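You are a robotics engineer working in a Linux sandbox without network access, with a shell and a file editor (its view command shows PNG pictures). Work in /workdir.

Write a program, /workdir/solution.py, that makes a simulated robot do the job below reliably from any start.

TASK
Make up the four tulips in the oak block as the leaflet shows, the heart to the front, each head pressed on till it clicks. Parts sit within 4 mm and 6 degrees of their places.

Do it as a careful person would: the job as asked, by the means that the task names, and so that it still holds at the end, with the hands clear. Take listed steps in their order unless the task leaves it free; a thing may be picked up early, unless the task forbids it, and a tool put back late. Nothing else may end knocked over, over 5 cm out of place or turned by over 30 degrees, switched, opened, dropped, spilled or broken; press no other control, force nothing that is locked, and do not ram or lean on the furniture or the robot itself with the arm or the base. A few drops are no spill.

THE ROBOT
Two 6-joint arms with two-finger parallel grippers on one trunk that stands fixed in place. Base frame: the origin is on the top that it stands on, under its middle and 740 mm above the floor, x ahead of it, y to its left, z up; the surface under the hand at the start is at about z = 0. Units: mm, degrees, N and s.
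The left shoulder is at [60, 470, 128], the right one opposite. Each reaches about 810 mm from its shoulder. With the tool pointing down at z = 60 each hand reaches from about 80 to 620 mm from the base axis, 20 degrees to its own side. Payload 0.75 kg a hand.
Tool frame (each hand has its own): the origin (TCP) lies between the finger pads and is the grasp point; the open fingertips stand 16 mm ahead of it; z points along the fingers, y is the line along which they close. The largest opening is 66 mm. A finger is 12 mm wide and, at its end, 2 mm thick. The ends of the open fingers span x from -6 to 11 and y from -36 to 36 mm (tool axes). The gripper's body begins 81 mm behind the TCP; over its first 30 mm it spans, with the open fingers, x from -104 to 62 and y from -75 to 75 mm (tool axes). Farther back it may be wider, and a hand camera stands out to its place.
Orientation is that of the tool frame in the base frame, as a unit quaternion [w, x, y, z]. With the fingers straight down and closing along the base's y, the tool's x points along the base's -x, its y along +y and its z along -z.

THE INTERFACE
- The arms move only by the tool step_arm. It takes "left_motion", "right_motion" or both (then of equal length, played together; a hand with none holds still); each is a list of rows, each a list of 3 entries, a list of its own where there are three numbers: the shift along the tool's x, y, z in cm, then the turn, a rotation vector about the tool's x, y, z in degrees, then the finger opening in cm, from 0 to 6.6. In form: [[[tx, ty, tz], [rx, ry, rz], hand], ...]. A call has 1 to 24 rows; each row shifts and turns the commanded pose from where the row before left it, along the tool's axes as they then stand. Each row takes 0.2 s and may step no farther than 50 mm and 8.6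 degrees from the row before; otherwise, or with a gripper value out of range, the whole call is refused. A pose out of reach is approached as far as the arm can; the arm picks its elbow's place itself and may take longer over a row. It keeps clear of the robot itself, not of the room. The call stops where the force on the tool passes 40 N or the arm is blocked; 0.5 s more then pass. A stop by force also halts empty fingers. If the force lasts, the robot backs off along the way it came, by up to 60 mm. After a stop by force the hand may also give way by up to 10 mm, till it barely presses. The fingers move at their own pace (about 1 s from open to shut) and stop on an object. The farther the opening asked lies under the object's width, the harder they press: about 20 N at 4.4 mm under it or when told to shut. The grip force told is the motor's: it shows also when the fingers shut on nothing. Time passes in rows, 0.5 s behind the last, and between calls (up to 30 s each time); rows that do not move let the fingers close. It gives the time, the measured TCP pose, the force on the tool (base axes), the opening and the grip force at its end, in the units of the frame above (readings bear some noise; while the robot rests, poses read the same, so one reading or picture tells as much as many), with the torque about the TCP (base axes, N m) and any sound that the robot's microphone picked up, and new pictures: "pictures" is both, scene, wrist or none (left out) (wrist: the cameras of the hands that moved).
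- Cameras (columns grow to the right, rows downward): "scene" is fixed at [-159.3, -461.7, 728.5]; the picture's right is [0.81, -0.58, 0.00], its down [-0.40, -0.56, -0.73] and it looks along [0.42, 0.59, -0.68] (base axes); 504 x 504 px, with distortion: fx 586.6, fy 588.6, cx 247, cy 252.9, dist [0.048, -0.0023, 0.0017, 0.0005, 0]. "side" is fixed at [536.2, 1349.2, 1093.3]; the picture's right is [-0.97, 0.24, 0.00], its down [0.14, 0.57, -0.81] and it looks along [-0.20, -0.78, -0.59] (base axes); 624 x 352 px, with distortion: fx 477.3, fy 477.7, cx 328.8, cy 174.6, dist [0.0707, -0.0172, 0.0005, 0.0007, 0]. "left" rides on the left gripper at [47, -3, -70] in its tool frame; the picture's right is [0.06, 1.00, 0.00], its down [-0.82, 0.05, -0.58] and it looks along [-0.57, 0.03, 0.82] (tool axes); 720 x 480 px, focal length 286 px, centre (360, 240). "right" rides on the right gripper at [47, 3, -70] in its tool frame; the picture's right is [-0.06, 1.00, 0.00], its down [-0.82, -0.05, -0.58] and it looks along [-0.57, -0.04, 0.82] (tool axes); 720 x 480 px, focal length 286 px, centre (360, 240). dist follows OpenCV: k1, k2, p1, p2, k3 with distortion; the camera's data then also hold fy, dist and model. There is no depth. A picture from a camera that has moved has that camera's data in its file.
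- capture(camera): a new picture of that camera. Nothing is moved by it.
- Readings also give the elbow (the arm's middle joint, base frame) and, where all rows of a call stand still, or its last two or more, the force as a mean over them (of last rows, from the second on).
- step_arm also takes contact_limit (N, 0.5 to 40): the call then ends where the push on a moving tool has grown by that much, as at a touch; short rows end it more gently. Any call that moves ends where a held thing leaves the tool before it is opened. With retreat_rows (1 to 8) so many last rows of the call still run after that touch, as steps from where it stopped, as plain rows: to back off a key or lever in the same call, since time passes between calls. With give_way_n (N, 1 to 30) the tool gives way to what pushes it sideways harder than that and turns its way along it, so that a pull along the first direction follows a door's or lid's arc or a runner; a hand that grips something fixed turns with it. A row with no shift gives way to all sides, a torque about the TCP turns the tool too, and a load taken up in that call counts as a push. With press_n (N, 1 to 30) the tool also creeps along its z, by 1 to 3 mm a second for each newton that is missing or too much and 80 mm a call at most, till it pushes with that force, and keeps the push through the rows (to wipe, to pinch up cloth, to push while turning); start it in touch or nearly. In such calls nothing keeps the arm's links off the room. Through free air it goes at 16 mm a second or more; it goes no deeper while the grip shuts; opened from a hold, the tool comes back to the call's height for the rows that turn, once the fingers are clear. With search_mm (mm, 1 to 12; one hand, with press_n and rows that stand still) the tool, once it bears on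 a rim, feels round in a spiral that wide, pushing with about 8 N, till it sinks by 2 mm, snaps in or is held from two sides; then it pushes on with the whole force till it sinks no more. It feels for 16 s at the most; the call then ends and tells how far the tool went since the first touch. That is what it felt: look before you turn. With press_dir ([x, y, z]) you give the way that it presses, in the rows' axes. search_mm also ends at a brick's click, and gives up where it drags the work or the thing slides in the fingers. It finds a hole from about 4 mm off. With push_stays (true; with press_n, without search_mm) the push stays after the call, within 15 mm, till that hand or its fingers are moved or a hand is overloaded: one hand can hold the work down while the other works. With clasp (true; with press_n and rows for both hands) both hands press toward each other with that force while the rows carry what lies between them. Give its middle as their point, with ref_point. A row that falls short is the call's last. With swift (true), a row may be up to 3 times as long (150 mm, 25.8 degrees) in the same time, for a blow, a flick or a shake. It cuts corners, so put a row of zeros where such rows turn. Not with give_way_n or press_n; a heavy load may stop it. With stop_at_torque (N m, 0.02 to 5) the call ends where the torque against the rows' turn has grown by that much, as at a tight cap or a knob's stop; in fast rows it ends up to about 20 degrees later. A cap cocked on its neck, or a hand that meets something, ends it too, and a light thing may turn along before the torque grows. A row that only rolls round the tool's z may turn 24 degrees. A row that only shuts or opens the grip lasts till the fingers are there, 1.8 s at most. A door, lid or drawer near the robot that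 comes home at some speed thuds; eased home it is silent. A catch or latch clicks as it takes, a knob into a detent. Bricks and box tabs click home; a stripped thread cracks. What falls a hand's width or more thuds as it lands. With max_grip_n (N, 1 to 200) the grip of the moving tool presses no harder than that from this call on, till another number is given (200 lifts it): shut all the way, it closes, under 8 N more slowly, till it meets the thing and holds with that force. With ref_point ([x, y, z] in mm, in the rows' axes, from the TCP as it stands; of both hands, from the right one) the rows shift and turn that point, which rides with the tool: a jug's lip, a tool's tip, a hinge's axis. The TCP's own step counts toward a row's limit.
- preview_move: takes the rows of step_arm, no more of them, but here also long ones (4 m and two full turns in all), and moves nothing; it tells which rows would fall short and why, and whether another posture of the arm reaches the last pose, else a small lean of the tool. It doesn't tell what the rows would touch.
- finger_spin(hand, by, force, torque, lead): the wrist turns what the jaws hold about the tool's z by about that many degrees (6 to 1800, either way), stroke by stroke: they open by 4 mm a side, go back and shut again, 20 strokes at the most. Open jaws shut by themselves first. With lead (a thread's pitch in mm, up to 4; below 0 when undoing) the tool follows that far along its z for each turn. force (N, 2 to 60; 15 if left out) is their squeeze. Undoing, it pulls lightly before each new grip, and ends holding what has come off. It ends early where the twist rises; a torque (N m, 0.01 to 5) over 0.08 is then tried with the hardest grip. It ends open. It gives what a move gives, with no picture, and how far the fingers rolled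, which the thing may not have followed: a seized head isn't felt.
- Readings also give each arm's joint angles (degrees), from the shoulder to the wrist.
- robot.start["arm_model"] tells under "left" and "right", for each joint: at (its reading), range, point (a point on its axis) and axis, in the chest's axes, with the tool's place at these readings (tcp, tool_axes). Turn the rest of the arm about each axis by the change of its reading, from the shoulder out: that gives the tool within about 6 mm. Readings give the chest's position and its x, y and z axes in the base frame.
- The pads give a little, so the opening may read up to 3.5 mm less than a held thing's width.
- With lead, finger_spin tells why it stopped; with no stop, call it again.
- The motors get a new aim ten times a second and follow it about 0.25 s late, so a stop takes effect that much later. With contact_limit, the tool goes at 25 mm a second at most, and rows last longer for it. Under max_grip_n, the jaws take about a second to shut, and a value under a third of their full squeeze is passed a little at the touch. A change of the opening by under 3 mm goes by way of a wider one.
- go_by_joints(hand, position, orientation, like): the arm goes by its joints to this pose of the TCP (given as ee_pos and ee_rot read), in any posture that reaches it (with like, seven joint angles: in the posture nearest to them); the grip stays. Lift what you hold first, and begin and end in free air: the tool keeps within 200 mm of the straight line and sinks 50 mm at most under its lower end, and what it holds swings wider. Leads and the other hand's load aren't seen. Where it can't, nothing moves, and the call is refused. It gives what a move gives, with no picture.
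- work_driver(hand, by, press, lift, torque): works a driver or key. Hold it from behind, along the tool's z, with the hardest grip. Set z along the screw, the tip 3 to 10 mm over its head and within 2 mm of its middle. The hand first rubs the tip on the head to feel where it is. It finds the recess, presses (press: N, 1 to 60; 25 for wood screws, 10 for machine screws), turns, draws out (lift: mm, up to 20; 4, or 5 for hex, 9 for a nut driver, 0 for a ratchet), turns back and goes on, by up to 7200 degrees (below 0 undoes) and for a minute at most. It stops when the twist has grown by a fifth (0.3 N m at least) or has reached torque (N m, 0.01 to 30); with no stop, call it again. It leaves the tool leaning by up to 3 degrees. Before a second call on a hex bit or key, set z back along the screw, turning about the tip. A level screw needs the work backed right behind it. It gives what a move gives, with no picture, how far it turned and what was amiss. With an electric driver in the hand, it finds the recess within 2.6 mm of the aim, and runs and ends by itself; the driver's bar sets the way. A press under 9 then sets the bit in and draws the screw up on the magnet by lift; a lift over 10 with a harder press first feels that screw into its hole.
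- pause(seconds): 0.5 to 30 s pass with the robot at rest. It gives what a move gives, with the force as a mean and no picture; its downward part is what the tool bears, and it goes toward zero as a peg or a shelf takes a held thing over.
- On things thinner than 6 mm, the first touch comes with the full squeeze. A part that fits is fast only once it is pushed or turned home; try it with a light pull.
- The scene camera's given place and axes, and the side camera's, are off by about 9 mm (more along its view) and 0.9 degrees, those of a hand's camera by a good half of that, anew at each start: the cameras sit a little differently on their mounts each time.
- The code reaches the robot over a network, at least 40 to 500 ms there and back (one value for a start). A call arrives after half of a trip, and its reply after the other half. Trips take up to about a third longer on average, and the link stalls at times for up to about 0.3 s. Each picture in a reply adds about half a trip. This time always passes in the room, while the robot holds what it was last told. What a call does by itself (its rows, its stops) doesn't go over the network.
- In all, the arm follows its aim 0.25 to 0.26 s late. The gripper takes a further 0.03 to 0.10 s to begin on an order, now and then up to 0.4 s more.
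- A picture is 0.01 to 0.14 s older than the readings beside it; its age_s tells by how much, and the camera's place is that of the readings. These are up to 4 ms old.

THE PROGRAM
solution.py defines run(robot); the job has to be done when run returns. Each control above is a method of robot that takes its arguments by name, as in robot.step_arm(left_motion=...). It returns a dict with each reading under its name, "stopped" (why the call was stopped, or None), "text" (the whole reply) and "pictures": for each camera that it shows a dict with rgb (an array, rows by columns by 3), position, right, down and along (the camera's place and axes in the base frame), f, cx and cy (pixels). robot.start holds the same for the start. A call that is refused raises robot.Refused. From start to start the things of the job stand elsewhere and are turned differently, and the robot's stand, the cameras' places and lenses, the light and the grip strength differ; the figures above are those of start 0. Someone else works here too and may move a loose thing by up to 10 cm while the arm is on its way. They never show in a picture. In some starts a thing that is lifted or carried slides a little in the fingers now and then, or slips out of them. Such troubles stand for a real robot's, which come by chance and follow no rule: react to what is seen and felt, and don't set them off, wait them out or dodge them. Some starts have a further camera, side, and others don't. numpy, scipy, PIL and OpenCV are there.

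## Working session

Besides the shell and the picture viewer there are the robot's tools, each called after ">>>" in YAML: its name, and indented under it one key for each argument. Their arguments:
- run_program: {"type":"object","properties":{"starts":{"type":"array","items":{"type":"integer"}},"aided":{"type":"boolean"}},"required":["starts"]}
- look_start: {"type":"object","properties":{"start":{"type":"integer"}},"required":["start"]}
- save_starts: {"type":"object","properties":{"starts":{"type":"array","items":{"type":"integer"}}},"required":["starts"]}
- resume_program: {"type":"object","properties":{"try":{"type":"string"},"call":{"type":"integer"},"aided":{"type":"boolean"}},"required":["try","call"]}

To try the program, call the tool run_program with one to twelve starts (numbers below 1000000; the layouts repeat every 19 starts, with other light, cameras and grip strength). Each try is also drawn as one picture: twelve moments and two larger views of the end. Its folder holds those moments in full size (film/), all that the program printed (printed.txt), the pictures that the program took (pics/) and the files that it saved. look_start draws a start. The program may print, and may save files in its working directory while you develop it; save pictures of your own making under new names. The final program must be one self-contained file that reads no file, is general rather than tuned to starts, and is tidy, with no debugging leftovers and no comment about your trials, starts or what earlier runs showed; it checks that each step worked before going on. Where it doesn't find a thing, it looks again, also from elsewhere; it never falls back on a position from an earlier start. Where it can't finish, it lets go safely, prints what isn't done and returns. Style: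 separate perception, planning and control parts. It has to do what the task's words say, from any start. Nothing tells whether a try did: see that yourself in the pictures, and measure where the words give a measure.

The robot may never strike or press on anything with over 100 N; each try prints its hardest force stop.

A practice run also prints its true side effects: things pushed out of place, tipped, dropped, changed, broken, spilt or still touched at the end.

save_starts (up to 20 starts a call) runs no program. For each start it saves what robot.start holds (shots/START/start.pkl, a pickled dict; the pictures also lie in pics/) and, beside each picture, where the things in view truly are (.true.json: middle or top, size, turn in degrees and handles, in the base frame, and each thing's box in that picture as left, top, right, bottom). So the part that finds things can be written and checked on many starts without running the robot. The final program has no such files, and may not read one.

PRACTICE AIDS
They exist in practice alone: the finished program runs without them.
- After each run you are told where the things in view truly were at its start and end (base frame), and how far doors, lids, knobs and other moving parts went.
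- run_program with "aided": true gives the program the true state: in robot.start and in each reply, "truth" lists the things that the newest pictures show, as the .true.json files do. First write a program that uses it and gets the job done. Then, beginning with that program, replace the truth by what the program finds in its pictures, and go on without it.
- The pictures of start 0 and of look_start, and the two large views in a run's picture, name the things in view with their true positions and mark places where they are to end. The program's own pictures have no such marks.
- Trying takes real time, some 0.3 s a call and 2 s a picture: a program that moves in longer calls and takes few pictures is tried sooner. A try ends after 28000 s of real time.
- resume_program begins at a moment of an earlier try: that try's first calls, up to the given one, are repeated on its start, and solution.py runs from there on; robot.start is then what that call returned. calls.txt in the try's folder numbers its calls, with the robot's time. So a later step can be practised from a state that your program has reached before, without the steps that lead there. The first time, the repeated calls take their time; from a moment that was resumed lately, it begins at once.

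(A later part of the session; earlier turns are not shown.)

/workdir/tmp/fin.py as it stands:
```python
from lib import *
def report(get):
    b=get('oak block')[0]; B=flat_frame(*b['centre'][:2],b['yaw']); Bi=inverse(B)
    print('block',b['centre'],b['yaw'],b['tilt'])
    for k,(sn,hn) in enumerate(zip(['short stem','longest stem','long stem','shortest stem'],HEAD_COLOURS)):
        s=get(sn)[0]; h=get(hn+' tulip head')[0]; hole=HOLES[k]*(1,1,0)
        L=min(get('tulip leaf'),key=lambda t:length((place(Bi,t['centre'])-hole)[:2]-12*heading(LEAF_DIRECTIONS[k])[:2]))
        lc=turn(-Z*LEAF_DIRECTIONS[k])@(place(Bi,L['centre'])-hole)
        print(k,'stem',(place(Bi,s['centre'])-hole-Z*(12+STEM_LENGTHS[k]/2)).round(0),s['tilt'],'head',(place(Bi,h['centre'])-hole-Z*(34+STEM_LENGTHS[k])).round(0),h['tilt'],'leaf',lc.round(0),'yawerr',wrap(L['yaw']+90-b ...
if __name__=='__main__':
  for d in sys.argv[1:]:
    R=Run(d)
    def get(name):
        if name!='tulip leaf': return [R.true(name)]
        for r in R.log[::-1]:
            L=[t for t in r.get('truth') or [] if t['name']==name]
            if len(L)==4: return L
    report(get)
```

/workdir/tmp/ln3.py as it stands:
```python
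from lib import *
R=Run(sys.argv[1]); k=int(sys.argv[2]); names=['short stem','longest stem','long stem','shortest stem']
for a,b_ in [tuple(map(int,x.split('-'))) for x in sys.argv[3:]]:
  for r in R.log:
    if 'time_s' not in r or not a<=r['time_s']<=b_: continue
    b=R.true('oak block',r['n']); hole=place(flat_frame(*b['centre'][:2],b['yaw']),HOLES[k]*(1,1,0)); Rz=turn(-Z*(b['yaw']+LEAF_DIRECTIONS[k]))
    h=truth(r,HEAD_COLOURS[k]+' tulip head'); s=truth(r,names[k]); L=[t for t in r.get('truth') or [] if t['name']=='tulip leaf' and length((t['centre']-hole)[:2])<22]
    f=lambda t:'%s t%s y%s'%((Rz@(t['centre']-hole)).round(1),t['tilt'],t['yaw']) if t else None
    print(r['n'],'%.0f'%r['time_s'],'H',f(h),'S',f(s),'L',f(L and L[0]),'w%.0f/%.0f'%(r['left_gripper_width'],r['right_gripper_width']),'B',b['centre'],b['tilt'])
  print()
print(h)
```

```bash
cd /workdir; grep "tulip\|true\|CRASH\|SETB\|upright\|swing\|again\|end cpu\|leaf " runs/025*/notes.txt | cut -c1-130; cat runs/025*/printed.txt | tail; cd tmp; python3 fin.py 025
```

```text
1133 t2925 tulip 0 [1.63 1.04] 2.35 0.69
1133 t2925   true 0 [0.59 1.01] 1.00
1133 t2925 tulip 1 [-7.03 -0.44] -1.00 0.39
1133 t2925   true 1 [-7.47 -1.  ] -5.00
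1133 t2925 tulip 2 [-1.75 -1.7 ] 2.34 0.51
1133 t2925   true 2 [-0.53 -2.  ] 3.00
1133 t2925 tulip 3 [ 0.01 -3.22] -0.88 0.68
1133 t2925   true 3 [ 1.41 -4.01] -3.00
1137 t2935 again 0.73 1.53 T[457.9 -66.9 140.7] z[-0.02 -0.02  1.  ] x[1.   0.01 0.02]
1141 t2943 upright [  0.01  -2.63 129.97]
1149 t2962 again 0.73 0.91 T[459.8  99.4 166.8] z[-0.03  0.02  1.  ] x[ 1.   -0.02  0.03]
1152 t2968 upright [  1.37   0.88 154.99]
1159 t2988 again 0.93 1.12 T[456.1 -10.8 192.4] z[ 0.01 -0.04  1.  ] x[ 1.   -0.02 -0.01]
1165 t2999 upright [ -1.51  -1.46 179.99]
1173 t3020 again 0.68 1.03 T[451.3  44.6 216. ] z[-0.03 -0.01  1.  ] x[ 1.   -0.    0.03]
1177 t3028 upright [ -6.16  -0.38 204.91]
1188 t3054 tulip 0 [ 0.05 -0.57] 4.33 0.68
1188 t3054   true 0 [-0.41 -0.99] 2.00
1188 t3054 tulip 1 [-0.19 -1.04] -5.10 0.46
1188 t3054   true 1 [-0.47 -2.  ] -5.00
1188 t3054 tulip 2 [-0.52  1.61] 1.75 0.54
1188 t3054   true 2 [0.47 2.  ] 3.00
1188 t3054 tulip 3 [ 0.01 -2.31] -1.65 0.69
1188 t3054   true 3 [ 1.41 -3.01] -4.00
1198 t3088 leaf 0 2.75 0.67 31.92 -90.32 T[457.5  98.9  46.9] z[0.07 0.05 1.  ] x[ 0.85  0.53 -0.09]
1198 t3088 truth leaf [466.00, 106.00, 85.00] dir 32.00 tilt 4
1198 t3088 swing 2.75 left 65.00 [[9.42, 12.18]]
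1220 t3152 leaf 0 0.95 0.64 33.75 -90.30 T[457.3  99.   46.6] z[0.06 0.05 1.  ] x[ 0.83  0.55 -0.07]
1220 t3152 truth leaf [465.00, 106.00, 85.00] dir 34.00 tilt 4
1228 t3175 leaf 1 -6.39 0.68 156.27 -90.12 T[457.7  45.   46.4] z[-0.07  0.03  1.  ] x[-0.91  0.4  -0.08]
1228 t3175 truth leaf [441.00, 52.00, 85.00] dir 154.00 tilt 4
1228 t3175 swing -6.39 left 65.00 [[-1.23, -7.62]]
1245 t3218 leaf 1 -2.81 0.64 152.63 -90.18 T[456.5  45.2  46.5] z[-0.07  0.05  1.  ] x[-0.89  0.46 -0.09]
1245 t3218 truth leaf [441.00, 53.00, 85.00] dir 151.00 tilt 5
1245 t3218 swing -4.22 left 65.00 [[-4.87, -9.08]]
1262 t3259 leaf 1 -0.15 0.66 150.28 -89.87 T[457.6  45.3  46.7] z[-0.08  0.02  1.  ] x[-0.86  0.5  -0.08]
1262 t3259 truth leaf [441.00, 53.00, 85.00] dir 149.00 tilt 4
1267 t3273 tulip 0 [-1.08  0.52] 1.31 0.70
1267 t3273   true 0 [-2.41 -0.99] 0.00
1267 t3273 tulip 1 [-2.61  2.28] 2.42 0.36
1267 t3273   true 1 [-2.47  2.  ] 0.00
1267 t3273 tulip 2 [-1.02  1.54] 1.94 0.50
1267 t3273   true 2 [0.47 2.  ] 3.00
1267 t3273 tulip 3 [ 0.34 -2.58] -1.46 0.66
1267 t3273   true 3 [ 2.41 -3.01] -4.00
1271 t3283 again 0.69 1.92 T[458.9 -67.1 140.4] z[-0.03 -0.02  1.  ] x[1.   0.01 0.03]
1275 t3291 upright [  0.27  -2.11 129.98]
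1283 t3312 again 0.73 0.78 T[456.1  46.9 216.7] z[-0.02 -0.    1.  ] x[ 1.   -0.01  0.02]
1286 t3318 upright [ -2.28   1.99 204.98]
1298 t3343 tulip 0 [-0.12 -0.02] 1.42 0.70
1298 t3343   true 0 [-2.41  0.01] 0.00
1298 t3343 tulip 1 [-0.13 -1.74] 4.26 0.46
1298 t3343   true 1 [-0.47 -2.  ] 3.00
1298 t3343 tulip 2 [-2.27  2.24] 2.63 0.54
1298 t3343   true 2 [-1.53  2.  ] 3.00
1298 t3343 tulip 3 [ 0.02 -2.83] -1.84 0.69
1298 t3343   true 3 [ 1.41 -4.01] -4.00
1304 t3358 leaf 1 1.65 0.70 148.17 -90.18 T[458.4  43.2  46.7] z[-0.07  0.05  1.  ] x[-0.85  0.53 -0.09]
1304 t3358 truth leaf [442.00, 53.00, 85.00] dir 146.00 tilt 4
1309 t3374 tulip 0 [-0.49  0.16] 1.51 0.70
1309 t3374   true 0 [-2.41  0.01] 0.00
1309 t3374 tulip 1 [ 0.13 -1.55] 6.62 0.47
1309 t3374   true 1 [-0.47 -2.  ] 3.00
1309 t3374 tulip 2 [-2.21  2.11] 2.53 0.58
1309 t3374   true 2 [-1.53  2.  ] 3.00
1309 t3374 tulip 3 [ 0.1  -3.06] -1.77 0.66
1309 t3374   true 3 [ 1.41 -4.01] -4.00
1317 t3395 leaf 1 2.00 0.60 148.13 -89.87 T[456.8  44.4  46.7] z[-0.06  0.05  1.  ] x[-0.85  0.53 -0.07]
1317 t3395 truth leaf [442.00, 53.00, 85.00] dir 146.00 tilt 4
1322 t3410 tulip 0 [-0.94 -0.24] 0.76 0.73
1322 t3410   true 0 [-2.41  0.01] 0.00
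1322 t3410 tulip 1 [-0.48 -2.04] 4.58 0.45
1322 t3410   true 1 [-0.47 -2.  ] 3.00
1322 t3410 tulip 2 [-2.28  2.09] 1.80 0.50
1322 t3410   true 2 [-1.53  2.  ] 3.00
1322 t3410 tulip 3 [ 0.1 -2.9] -1.49 0.68
1322 t3410   true 3 [ 1.41 -4.01] -4.00
1328 t3425 leaf 1 1.54 0.67 148.18 -90.28 T[458.6  43.   46.4] z[-0.07  0.05  1.  ] x[-0.85  0.52 -0.08]
1328 t3425 truth leaf [442.00, 53.00, 85.00] dir 146.00 tilt 4
1333 t3441 tulip 0 [-0.66  0.13] 1.03 0.72
1333 t3441   true 0 [-2.41  0.01] 0.00
1333 t3441 tulip 1 [-0.37 -1.72] 4.57 0.46
1333 t3441   true 1 [-0.47 -2.  ] 3.00
1333 t3441 tulip 2 [-2.37  2.14] 2.26 0.49
1333 t3441   true 2 [-1.53  2.  ] 3.00
1333 t3441 tulip 3 [-0.05 -2.97] -1.78 0.70
1333 t3441   true 3 [ 1.41 -4.01] -4.00
1341 t3462 leaf 1 1.69 0.60 148.34 -89.98 T[456.7  44.2  46.2] z[-0.05  0.05  1.  ] x[-0.85  0.52 -0.07]
1341 t3462 truth leaf [442.00, 53.00, 85.00] dir 146.00 tilt 4
1346 t3477 tulip 0 [-0.56  0.36] 0.55 0.71
1346 t3477   true 0 [-2.41  0.01] 0.00
1346 t3477 tulip 1 [-0.47 -1.6 ] 3.82 0.41
1346 t3477   true 1 [-0.47 -2.  ] 3.00
1346 t3477 tulip 2 [-2.39  2.44] 0.76 0.49
1346 t3477   true 2 [-1.53  2.  ] 3.00
1346 t3477 tulip 3 [ 0.08 -2.79] -4.40 0.69
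1346 t3477   true 3 [ 1.41 -4.01] -4.00
1350 t3488 again 0.73 0.89 T[457.6 -66.9 141.2] z[-0.   -0.02  1.  ] x[1. 0. 0.]
1357 t3501 upright [  0.06  -2.28 129.98]
1364 t3516 again 0.75 0.82 T[457.   -8.3 192.1] z[-0.03  0.02  1.  ] x[1.   0.01 0.03]
1368 t3524 upright [ -2.06   2.1  179.98]
1377 t3546 tulip 0 [-0.39  0.25] 2.07 0.69
1377 t3546   true 0 [-2.41  0.01] -1.00
1377 t3546 tulip 1 [ 0.22 -0.96] 5.04 0.47
1377 t3546   true 1 [-0.47 -2.  ] 3.00
1377 t3546 tulip 2 [-1.25  1.21] 5.00 0.14
1377 t3546   true 2 [-0.53  2.  ] 3.00
1377 t3546 tulip 3 [ 0.48 -3.39] 5.00 0.11
1377 t3546   true 3 [ 2.41 -4.01] -4.00
1385 t3568 leaf 1 1.81 0.62 148.20 -89.99 T[457.2  44.4  46.5] z[-0.06  0.05  1.  ] x[-0.85  0.52 -0.08]
1385 t3568 truth leaf [442.00, 53.00, 85.00] dir 146.00 tilt 4
1391 t3583 leaf 2 4.75 0.58 -154.88 -90.13 T[457.5  -7.7  45.6] z[-0.05 -0.05  1.  ] x[-0.9  -0.42 -0.07]
1391 t3583 truth leaf [441.00, -14.00, 85.00] dir -154.00 tilt 4
1391 t3583 swing 4.75 right 65.00 [[2.62, 7.37]]
1410 t3633 leaf 2 2.54 0.62 -152.82 -90.28 T[457.1  -9.7  46.3] z[-0.1  -0.06  0.99] x[-0.88 -0.45 -0.11]
1410 t3633 truth leaf [439.00, -15.00, 84.00] dir -152.00 tilt 6
1421 t3681 leaf 3 -3.32 0.76 -32.19 -90.51 T[456.5 -64.5  44.7] z[ 0.08 -0.06  1.  ] x[ 0.84 -0.53 -0.1 ]
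1421 t3681 truth leaf [464.00, -72.00, 84.00] dir -32.00 tilt 6
1421 t3681 swing -3.32 right 65.00 [[80.31, 76.99]]
1442 t3739 leaf 3 -0.56 0.79 -34.91 -90.47 T[456.5 -63.8  44.4] z[ 0.07 -0.07  1.  ] x[ 0.82 -0.57 -0.1 ]
1442 t3739 truth leaf [464.00, -72.00, 84.00] dir -34.00 tilt 6
1447 t3753 tulip 0 [0.35 0.52] 5.32 0.49
1447 t3753   true 0 [-1.41  0.01] -1.00
1447 t3753 tulip 1 [-0.52 -0.63] 5.14 0.43
1447 t3753   true 1 [-1.47 -1.  ] 3.00
1447 t3753 tulip 2 [-5.35 -3.97] 0.79 0.51
1447 t3753   true 2 [-4.53 -4.  ] 1.00
1447 t3753 tulip 3 [ 1.63 -3.54] 0.82 0.69
1447 t3753   true 3 [ 2.41 -4.01] -2.00
1456 t3785 leaf 0 1.08 0.67 33.67 -90.25 T[457.4  99.2  46.6] z[0.06 0.06 1.  ] x[ 0.83  0.55 -0.08]
1456 t3785 truth leaf [465.00, 107.00, 85.00] dir 35.00 tilt 4
1464 t3809 leaf 1 1.63 0.60 148.50 -89.87 T[457.   44.4  46.6] z[-0.06  0.06  1.  ] x[-0.85  0.52 -0.08]
1464 t3809 truth leaf [442.00, 54.00, 85.00] dir 146.00 tilt 4
1469 t3824 tulip 0 [0.05 0.7 ] 1.17 0.70
1469 t3824   true 0 [-1.41  0.01] -1.00
1469 t3824 tulip 1 [-1.56 -1.54] 6.28 0.42
1469 t3824   true 1 [-1.47 -1.  ] 3.00
1469 t3824 tulip 2 [-5.24 -3.76] 2.58 0.41
1469 t3824   true 2 [-4.53 -4.  ] 1.00
1469 t3824 tulip 3 [ 1.14 -3.53] 0.95 0.68
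1469 t3824   true 3 [ 2.41 -4.01] -2.00
1475 t3840 leaf 1 1.53 0.65 148.24 -90.22 T[458.2  43.4  46.9] z[-0.07  0.05  1.  ] x[-0.85  0.52 -0.09]
1475 t3840 truth leaf [442.00, 54.00, 85.00] dir 146.00 tilt 4
1481 t3857 tulip 0 [-0.42  0.4 ] 1.05 0.68
1481 t3857   true 0 [-1.41  0.01] -1.00
1481 t3857 tulip 1 [-0.88 -0.98] 4.93 0.49
1481 t3857   true 1 [-1.47 -1.  ] 3.00
1481 t3857 tulip 2 [-5.22 -3.64] 0.84 0.52
1481 t3857   true 2 [-4.53 -4.  ] 1.00
1481 t3857 tulip 3 [ 1.64 -3.72] 0.84 0.68
1481 t3857   true 3 [ 2.41 -4.01] -2.00
1486 t3871 again 0.75 1.70 T[458.4 -67.5 140.7] z[-0.   -0.03  1.  ] x[1.   0.01 0.  ]
1490 t3879 upright [  1.34  -3.04 129.96]
1499 t3900 again 0.90 0.91 T[453.3 -12.9 192. ] z[-0.01 -0.04  1.  ] x[ 1.   -0.01  0.01]
1503 t3908 upright [ -4.49  -3.14 179.92]
1515 t3934 tulip 0 [0.85 0.59] 1.19 0.67
1515 t3934   true 0 [-0.41  0.01] -1.00
1515 t3934 tulip 1 [-1.04  0.21] 6.71 0.45
1515 t3934   true 1 [-1.47  0.  ] 3.00
1515 t3934 tulip 2 [ 0.48 -0.12] -0.67 0.58
1515 t3934   true 2 [ 1.47 -0.  ] 0.00
1515 t3934 tulip 3 [ 0.32 -1.84] 1.86 0.71
1515 t3934   true 3 [ 1.41 -3.01] 0.00
1523 t3956 leaf 1 1.77 0.64 148.21 -90.01 T[456.7  44.4  46.8] z[-0.06  0.06  1.  ] x[-0.85  0.52 -0.09]
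1523 t3956 truth leaf [442.00, 54.00, 85.00] dir 146.00 tilt 4
1528 t3971 tulip 0 [0.42 0.63] 1.05 0.73
1528 t3971   true 0 [-0.41  0.01] -1.00
1528 t3971 tulip 1 [-2.3  -0.29] 5.90 0.45
1528 t3971   true 1 [-1.47  0.  ] 3.00
1528 t3971 tulip 2 [0.47 0.16] 0.74 0.53
1528 t3971   true 2 [ 1.47 -0.  ] 0.00
1528 t3971 tulip 3 [ 0.39 -1.5 ] 2.18 0.70
1528 t3971   true 3 [ 1.41 -3.01] 0.00
1534 t3988 leaf 1 2.10 0.66 147.66 -90.24 T[457.6  43.1  46.3] z[-0.07  0.06  1.  ] x[-0.84  0.53 -0.09]
1534 t3988 truth leaf [442.00, 54.00, 85.00] dir 146.00 tilt 4
1534 t3988 SETBACK set_tulips_right [] they would not all stay as they were set
1534 t3988 SETBACK set_tulips_right [] they would not all stay as they were set
1534 t3988 SETBACK set_tulips_right [] they would not all stay as they were set
1534 t3988 SETBACK set_tulips_right [] they would not all stay as they were set
1534 t3988 SETBACK set_tulips_right [] they would not all stay as they were set
1534 t3988 SETBACK set_tulips_right [] they would not all stay as they were set
1534 t3988 SETBACK set_tulips_right [] they would not all stay as they were set
1534 t3988 SETBACK set_tulips_right [] they would not all stay as they were set
1536 t3997 end cpu 66.49 MB 161 wall 1288.74
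Gave up on setting the tulips right, because they would not all stay as they were set.
undone ['setting the tulips right']
block [453.0, 19.0, 22.0] -91.0 0
0 stem [-0. -0.  0.] 0 head [-0. -0. -0.] 0 leaf [14. -1. 85.] yawerr 1.0 tilt 5
1 stem [ 1. -0.  0.] 0 head [ 0. -1.  1.] 2 leaf [14. -1. 85.] yawerr -3.0 tilt 4
2 stem [-1.  0. -0.] 1 head [-0.  1.  1.] 2 leaf [13. -0. 85.] yawerr 0.0 tilt 4
3 stem [ 1.  1. -0.] 1 head [3. 1. 1.] 3 leaf [15. -1. 84.] yawerr 0.0 tilt 5
```

```bash
cd /workdir/tmp; python3 ln3.py 025_start11 3 2941-2950 3289-3298 3499-3508 3877-3886 | cut -c1-150; grep -A4 "upright" ../runs/025_start11/notes.txt | grep "upright\|settle" | cut -c1-70 | head -50
```

```text
1140 2941 H [  3.5  -2.4 171. ] t3 y-67.0 S [ 1.7  0.  80. ] t1 y22.0 L [15.9 -0.8 84. ] t6 y-123.0 w66/48 B [453.0, 19.0, 22.0] 0
1141 2943 H [  2.7  -3.  171. ] t3 y-67.0 S [ 0.9 -0.6 81. ] t1 y22.0 L [15.1 -1.4 84. ] t6 y-122.0 w66/31 B [453.0, 19.0, 22.0] 0
1142 2944 H [  0.1  -1.2 171. ] t3 y-67.0 S [ 0.3  0.2 80. ] t0 y22.0 L [13.9  0.2 85. ] t3 y-122.0 w66/31 B [453.0, 19.0, 22.0] 0
1143 2946 H [  2.9  -1.6 171. ] t3 y-67.0 S [ 1.7  0.  80. ] t1 y22.0 L [15.3  0.  84. ] t5 y-122.0 w66/44 B [453.0, 19.0, 22.0] 0
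1144 2949 H [  2.9  -1.6 171. ] t3 y-67.0 S [ 1.7  0.  80. ] t1 y22.0 L [15.3  0.  84. ] t5 y-122.0 w66/44 B [453.0, 19.0, 22.0] 0

1274 3289 H [  3.7  -1.  171. ] t3 y-68.0 S [ 1.7  0.  80. ] t1 y21.0 L [15.3  0.  84. ] t6 y-122.0 w66/48 B [453.0, 19.0, 22.0] 0
1275 3291 H [  2.9  -1.6 171. ] t3 y-68.0 S [ 1.7  0.  80. ] t1 y21.0 L [15.3  0.  84. ] t6 y-122.0 w66/32 B [453.0, 19.0, 22.0] 0
1276 3293 H [  0.3   0.2 171. ] t3 y-68.0 S [ 0.3  0.2 80. ] t0 y21.0 L [13.4  1.  85. ] t3 y-122.0 w66/32 B [453.0, 19.0, 22.0] 0
1277 3295 H [  0.9  -0.6 171. ] t3 y-68.0 S [ 0.3  0.2 80. ] t0 y21.0 L [13.9  0.2 85. ] t4 y-122.0 w66/32 B [453.0, 19.0, 22.0] 0
1278 3296 H [  3.5  -2.4 171. ] t4 y-68.0 S [ 0.9 -0.6 80. ] t1 y21.0 L [15.3  0.  84. ] t6 y-122.0 w66/44 B [453.0, 19.0, 22.0] 0

1357 3501 H [  4.3  -1.8 171. ] t4 y-68.0 S [ 1.7  0.  80. ] t1 y21.0 L [15.3  0.  84. ] t6 y-122.0 w66/32 B [453.0, 19.0, 22.0] 0
1358 3502 H [  1.2   0.8 171. ] t4 y-68.0 S [-0.2  1.  80. ] t1 y21.0 L [14.2  1.6 85. ] t4 y-122.0 w66/32 B [453.0, 19.0, 22.0] 0
1359 3504 H [  1.7   0.  171. ] t3 y-68.0 S [ 0.3  0.2 80. ] t1 y21.0 L [14.2  1.6 85. ] t4 y-122.0 w66/32 B [453.0, 19.0, 22.0] 0
1360 3505 H [  4.3  -1.8 171. ] t4 y-68.0 S [ 1.7  0.  80. ] t1 y21.0 L [15.3  0.  84. ] t6 y-122.0 w66/44 B [453.0, 19.0, 22.0] 0

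1489 3877 H [  4.3  -1.8 171. ] t4 y-72.0 S [ 1.7  0.  80. ] t2 y17.0 L [15.9 -0.8 84. ] t6 y-124.0 w66/48 B [453.0, 19.0, 22.0] 0
1490 3879 H [  4.3  -1.8 172. ] t4 y-72.0 S [ 1.7  0.  82. ] t2 y17.0 L [15.9 -0.8 84. ] t6 y-126.0 w66/33 B [453.0, 19.0, 22.0] 0
1491 3881 H [ -0.5  -0.4 173. ] t4 y-72.0 S [-0.2  1.  82. ] t1 y17.0 L [13.1 -0.4 85. ] t3 y-126.0 w66/33 B [453.0, 19.0, 22.0] 0
1492 3882 H [  0.3   0.2 173. ] t4 y-72.0 S [-0.2  1.  83. ] t1 y17.0 L [13.9  0.2 85. ] t4 y-126.0 w66/33 B [453.0, 19.0, 22.0] 0
1493 3884 H [  0.3   0.2 172. ] t3 y-72.0 S [-0.2  1.  81. ] t1 y17.0 L [13.9  0.2 85. ] t3 y-126.0 w66/33 B [453.0, 19.0, 22.0] 0
1494 3886 H [  2.3  -0.8 171. ] t4 y-72.0 S [ 1.7  0.  80. ] t1 y17.0 L [15.1 -1.4 84. ] t5 y-126.0 w66/44 B [453.0, 19.0, 22.0] 0

{'name': 'red tulip head', 'centre': [453.0, -64.0, 171.0], 'size': [35.0, 35.0, 58.0], 'yaw': -72.0, 'tilt': 4, 'foot_top_z': [140.0, 201.0]}
1141 t2943 upright [  0.01  -2.63 129.97]
1141 t2943 settle [ 0.83 -3.2   0.48]
1142 t2944 settle [ 0.11 -0.39 -0.14]
1152 t2968 upright [  1.37   0.88 154.99]
1152 t2968 settle [2.22 1.41 0.49]
1153 t2970 settle [ 0.15 -0.45  0.28]
1165 t2999 upright [ -1.51  -1.46 179.99]
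1165 t2999 settle [-2.4  -1.92  0.49]
1166 t3001 settle [ 0.46 -0.15  0.19]
1177 t3028 upright [ -6.16  -0.38 204.91]
1177 t3028 settle [-7.03  0.11  0.41]
1178 t3030 settle [0.75 0.08 0.69]
1179 t3032 settle [0.55 0.09 0.55]
1275 t3291 upright [  0.27  -2.11 129.98]
1275 t3291 settle [ 1.11 -2.67  0.49]
1276 t3293 settle [-0.62  0.5   0.43]
1277 t3295 settle [0.14 0.06 0.32]
1286 t3318 upright [ -2.28   1.99 204.98]
1286 t3318 settle [-3.12  2.53  0.48]
1287 t3319 settle [-0.56  0.75  1.47]
1288 t3321 settle [ 0.25 -0.57  0.75]
1289 t3323 settle [-0.21 -0.67  0.37]
1357 t3501 upright [  0.06  -2.28 129.98]
1357 t3501 settle [ 0.92 -2.79  0.48]
1358 t3502 settle [0.04 0.56 0.59]
1359 t3504 settle [0.1  0.06 0.52]
1368 t3524 upright [ -2.06   2.1  179.98]
1368 t3524 settle [-2.94  1.62  0.48]
1369 t3525 settle [0.   0.46 0.06]
1490 t3879 upright [  1.34  -3.04 129.96]
1490 t3879 settle [ 2.15 -3.63  0.46]
1491 t3881 settle [-0.91  0.68  0.44]
1492 t3882 settle [0.23 0.35 1.37]
1493 t3884 settle [-0.1   0.46  0.12]
1503 t3908 upright [ -4.49  -3.14 179.92]
1503 t3908 settle [-5.37 -3.62  0.42]
1504 t3910 settle [-0.96  0.29  0.58]
1505 t3912 settle [-0.44  0.68  0.75]
1506 t3913 settle [ 0.66 -0.57  0.41]
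```

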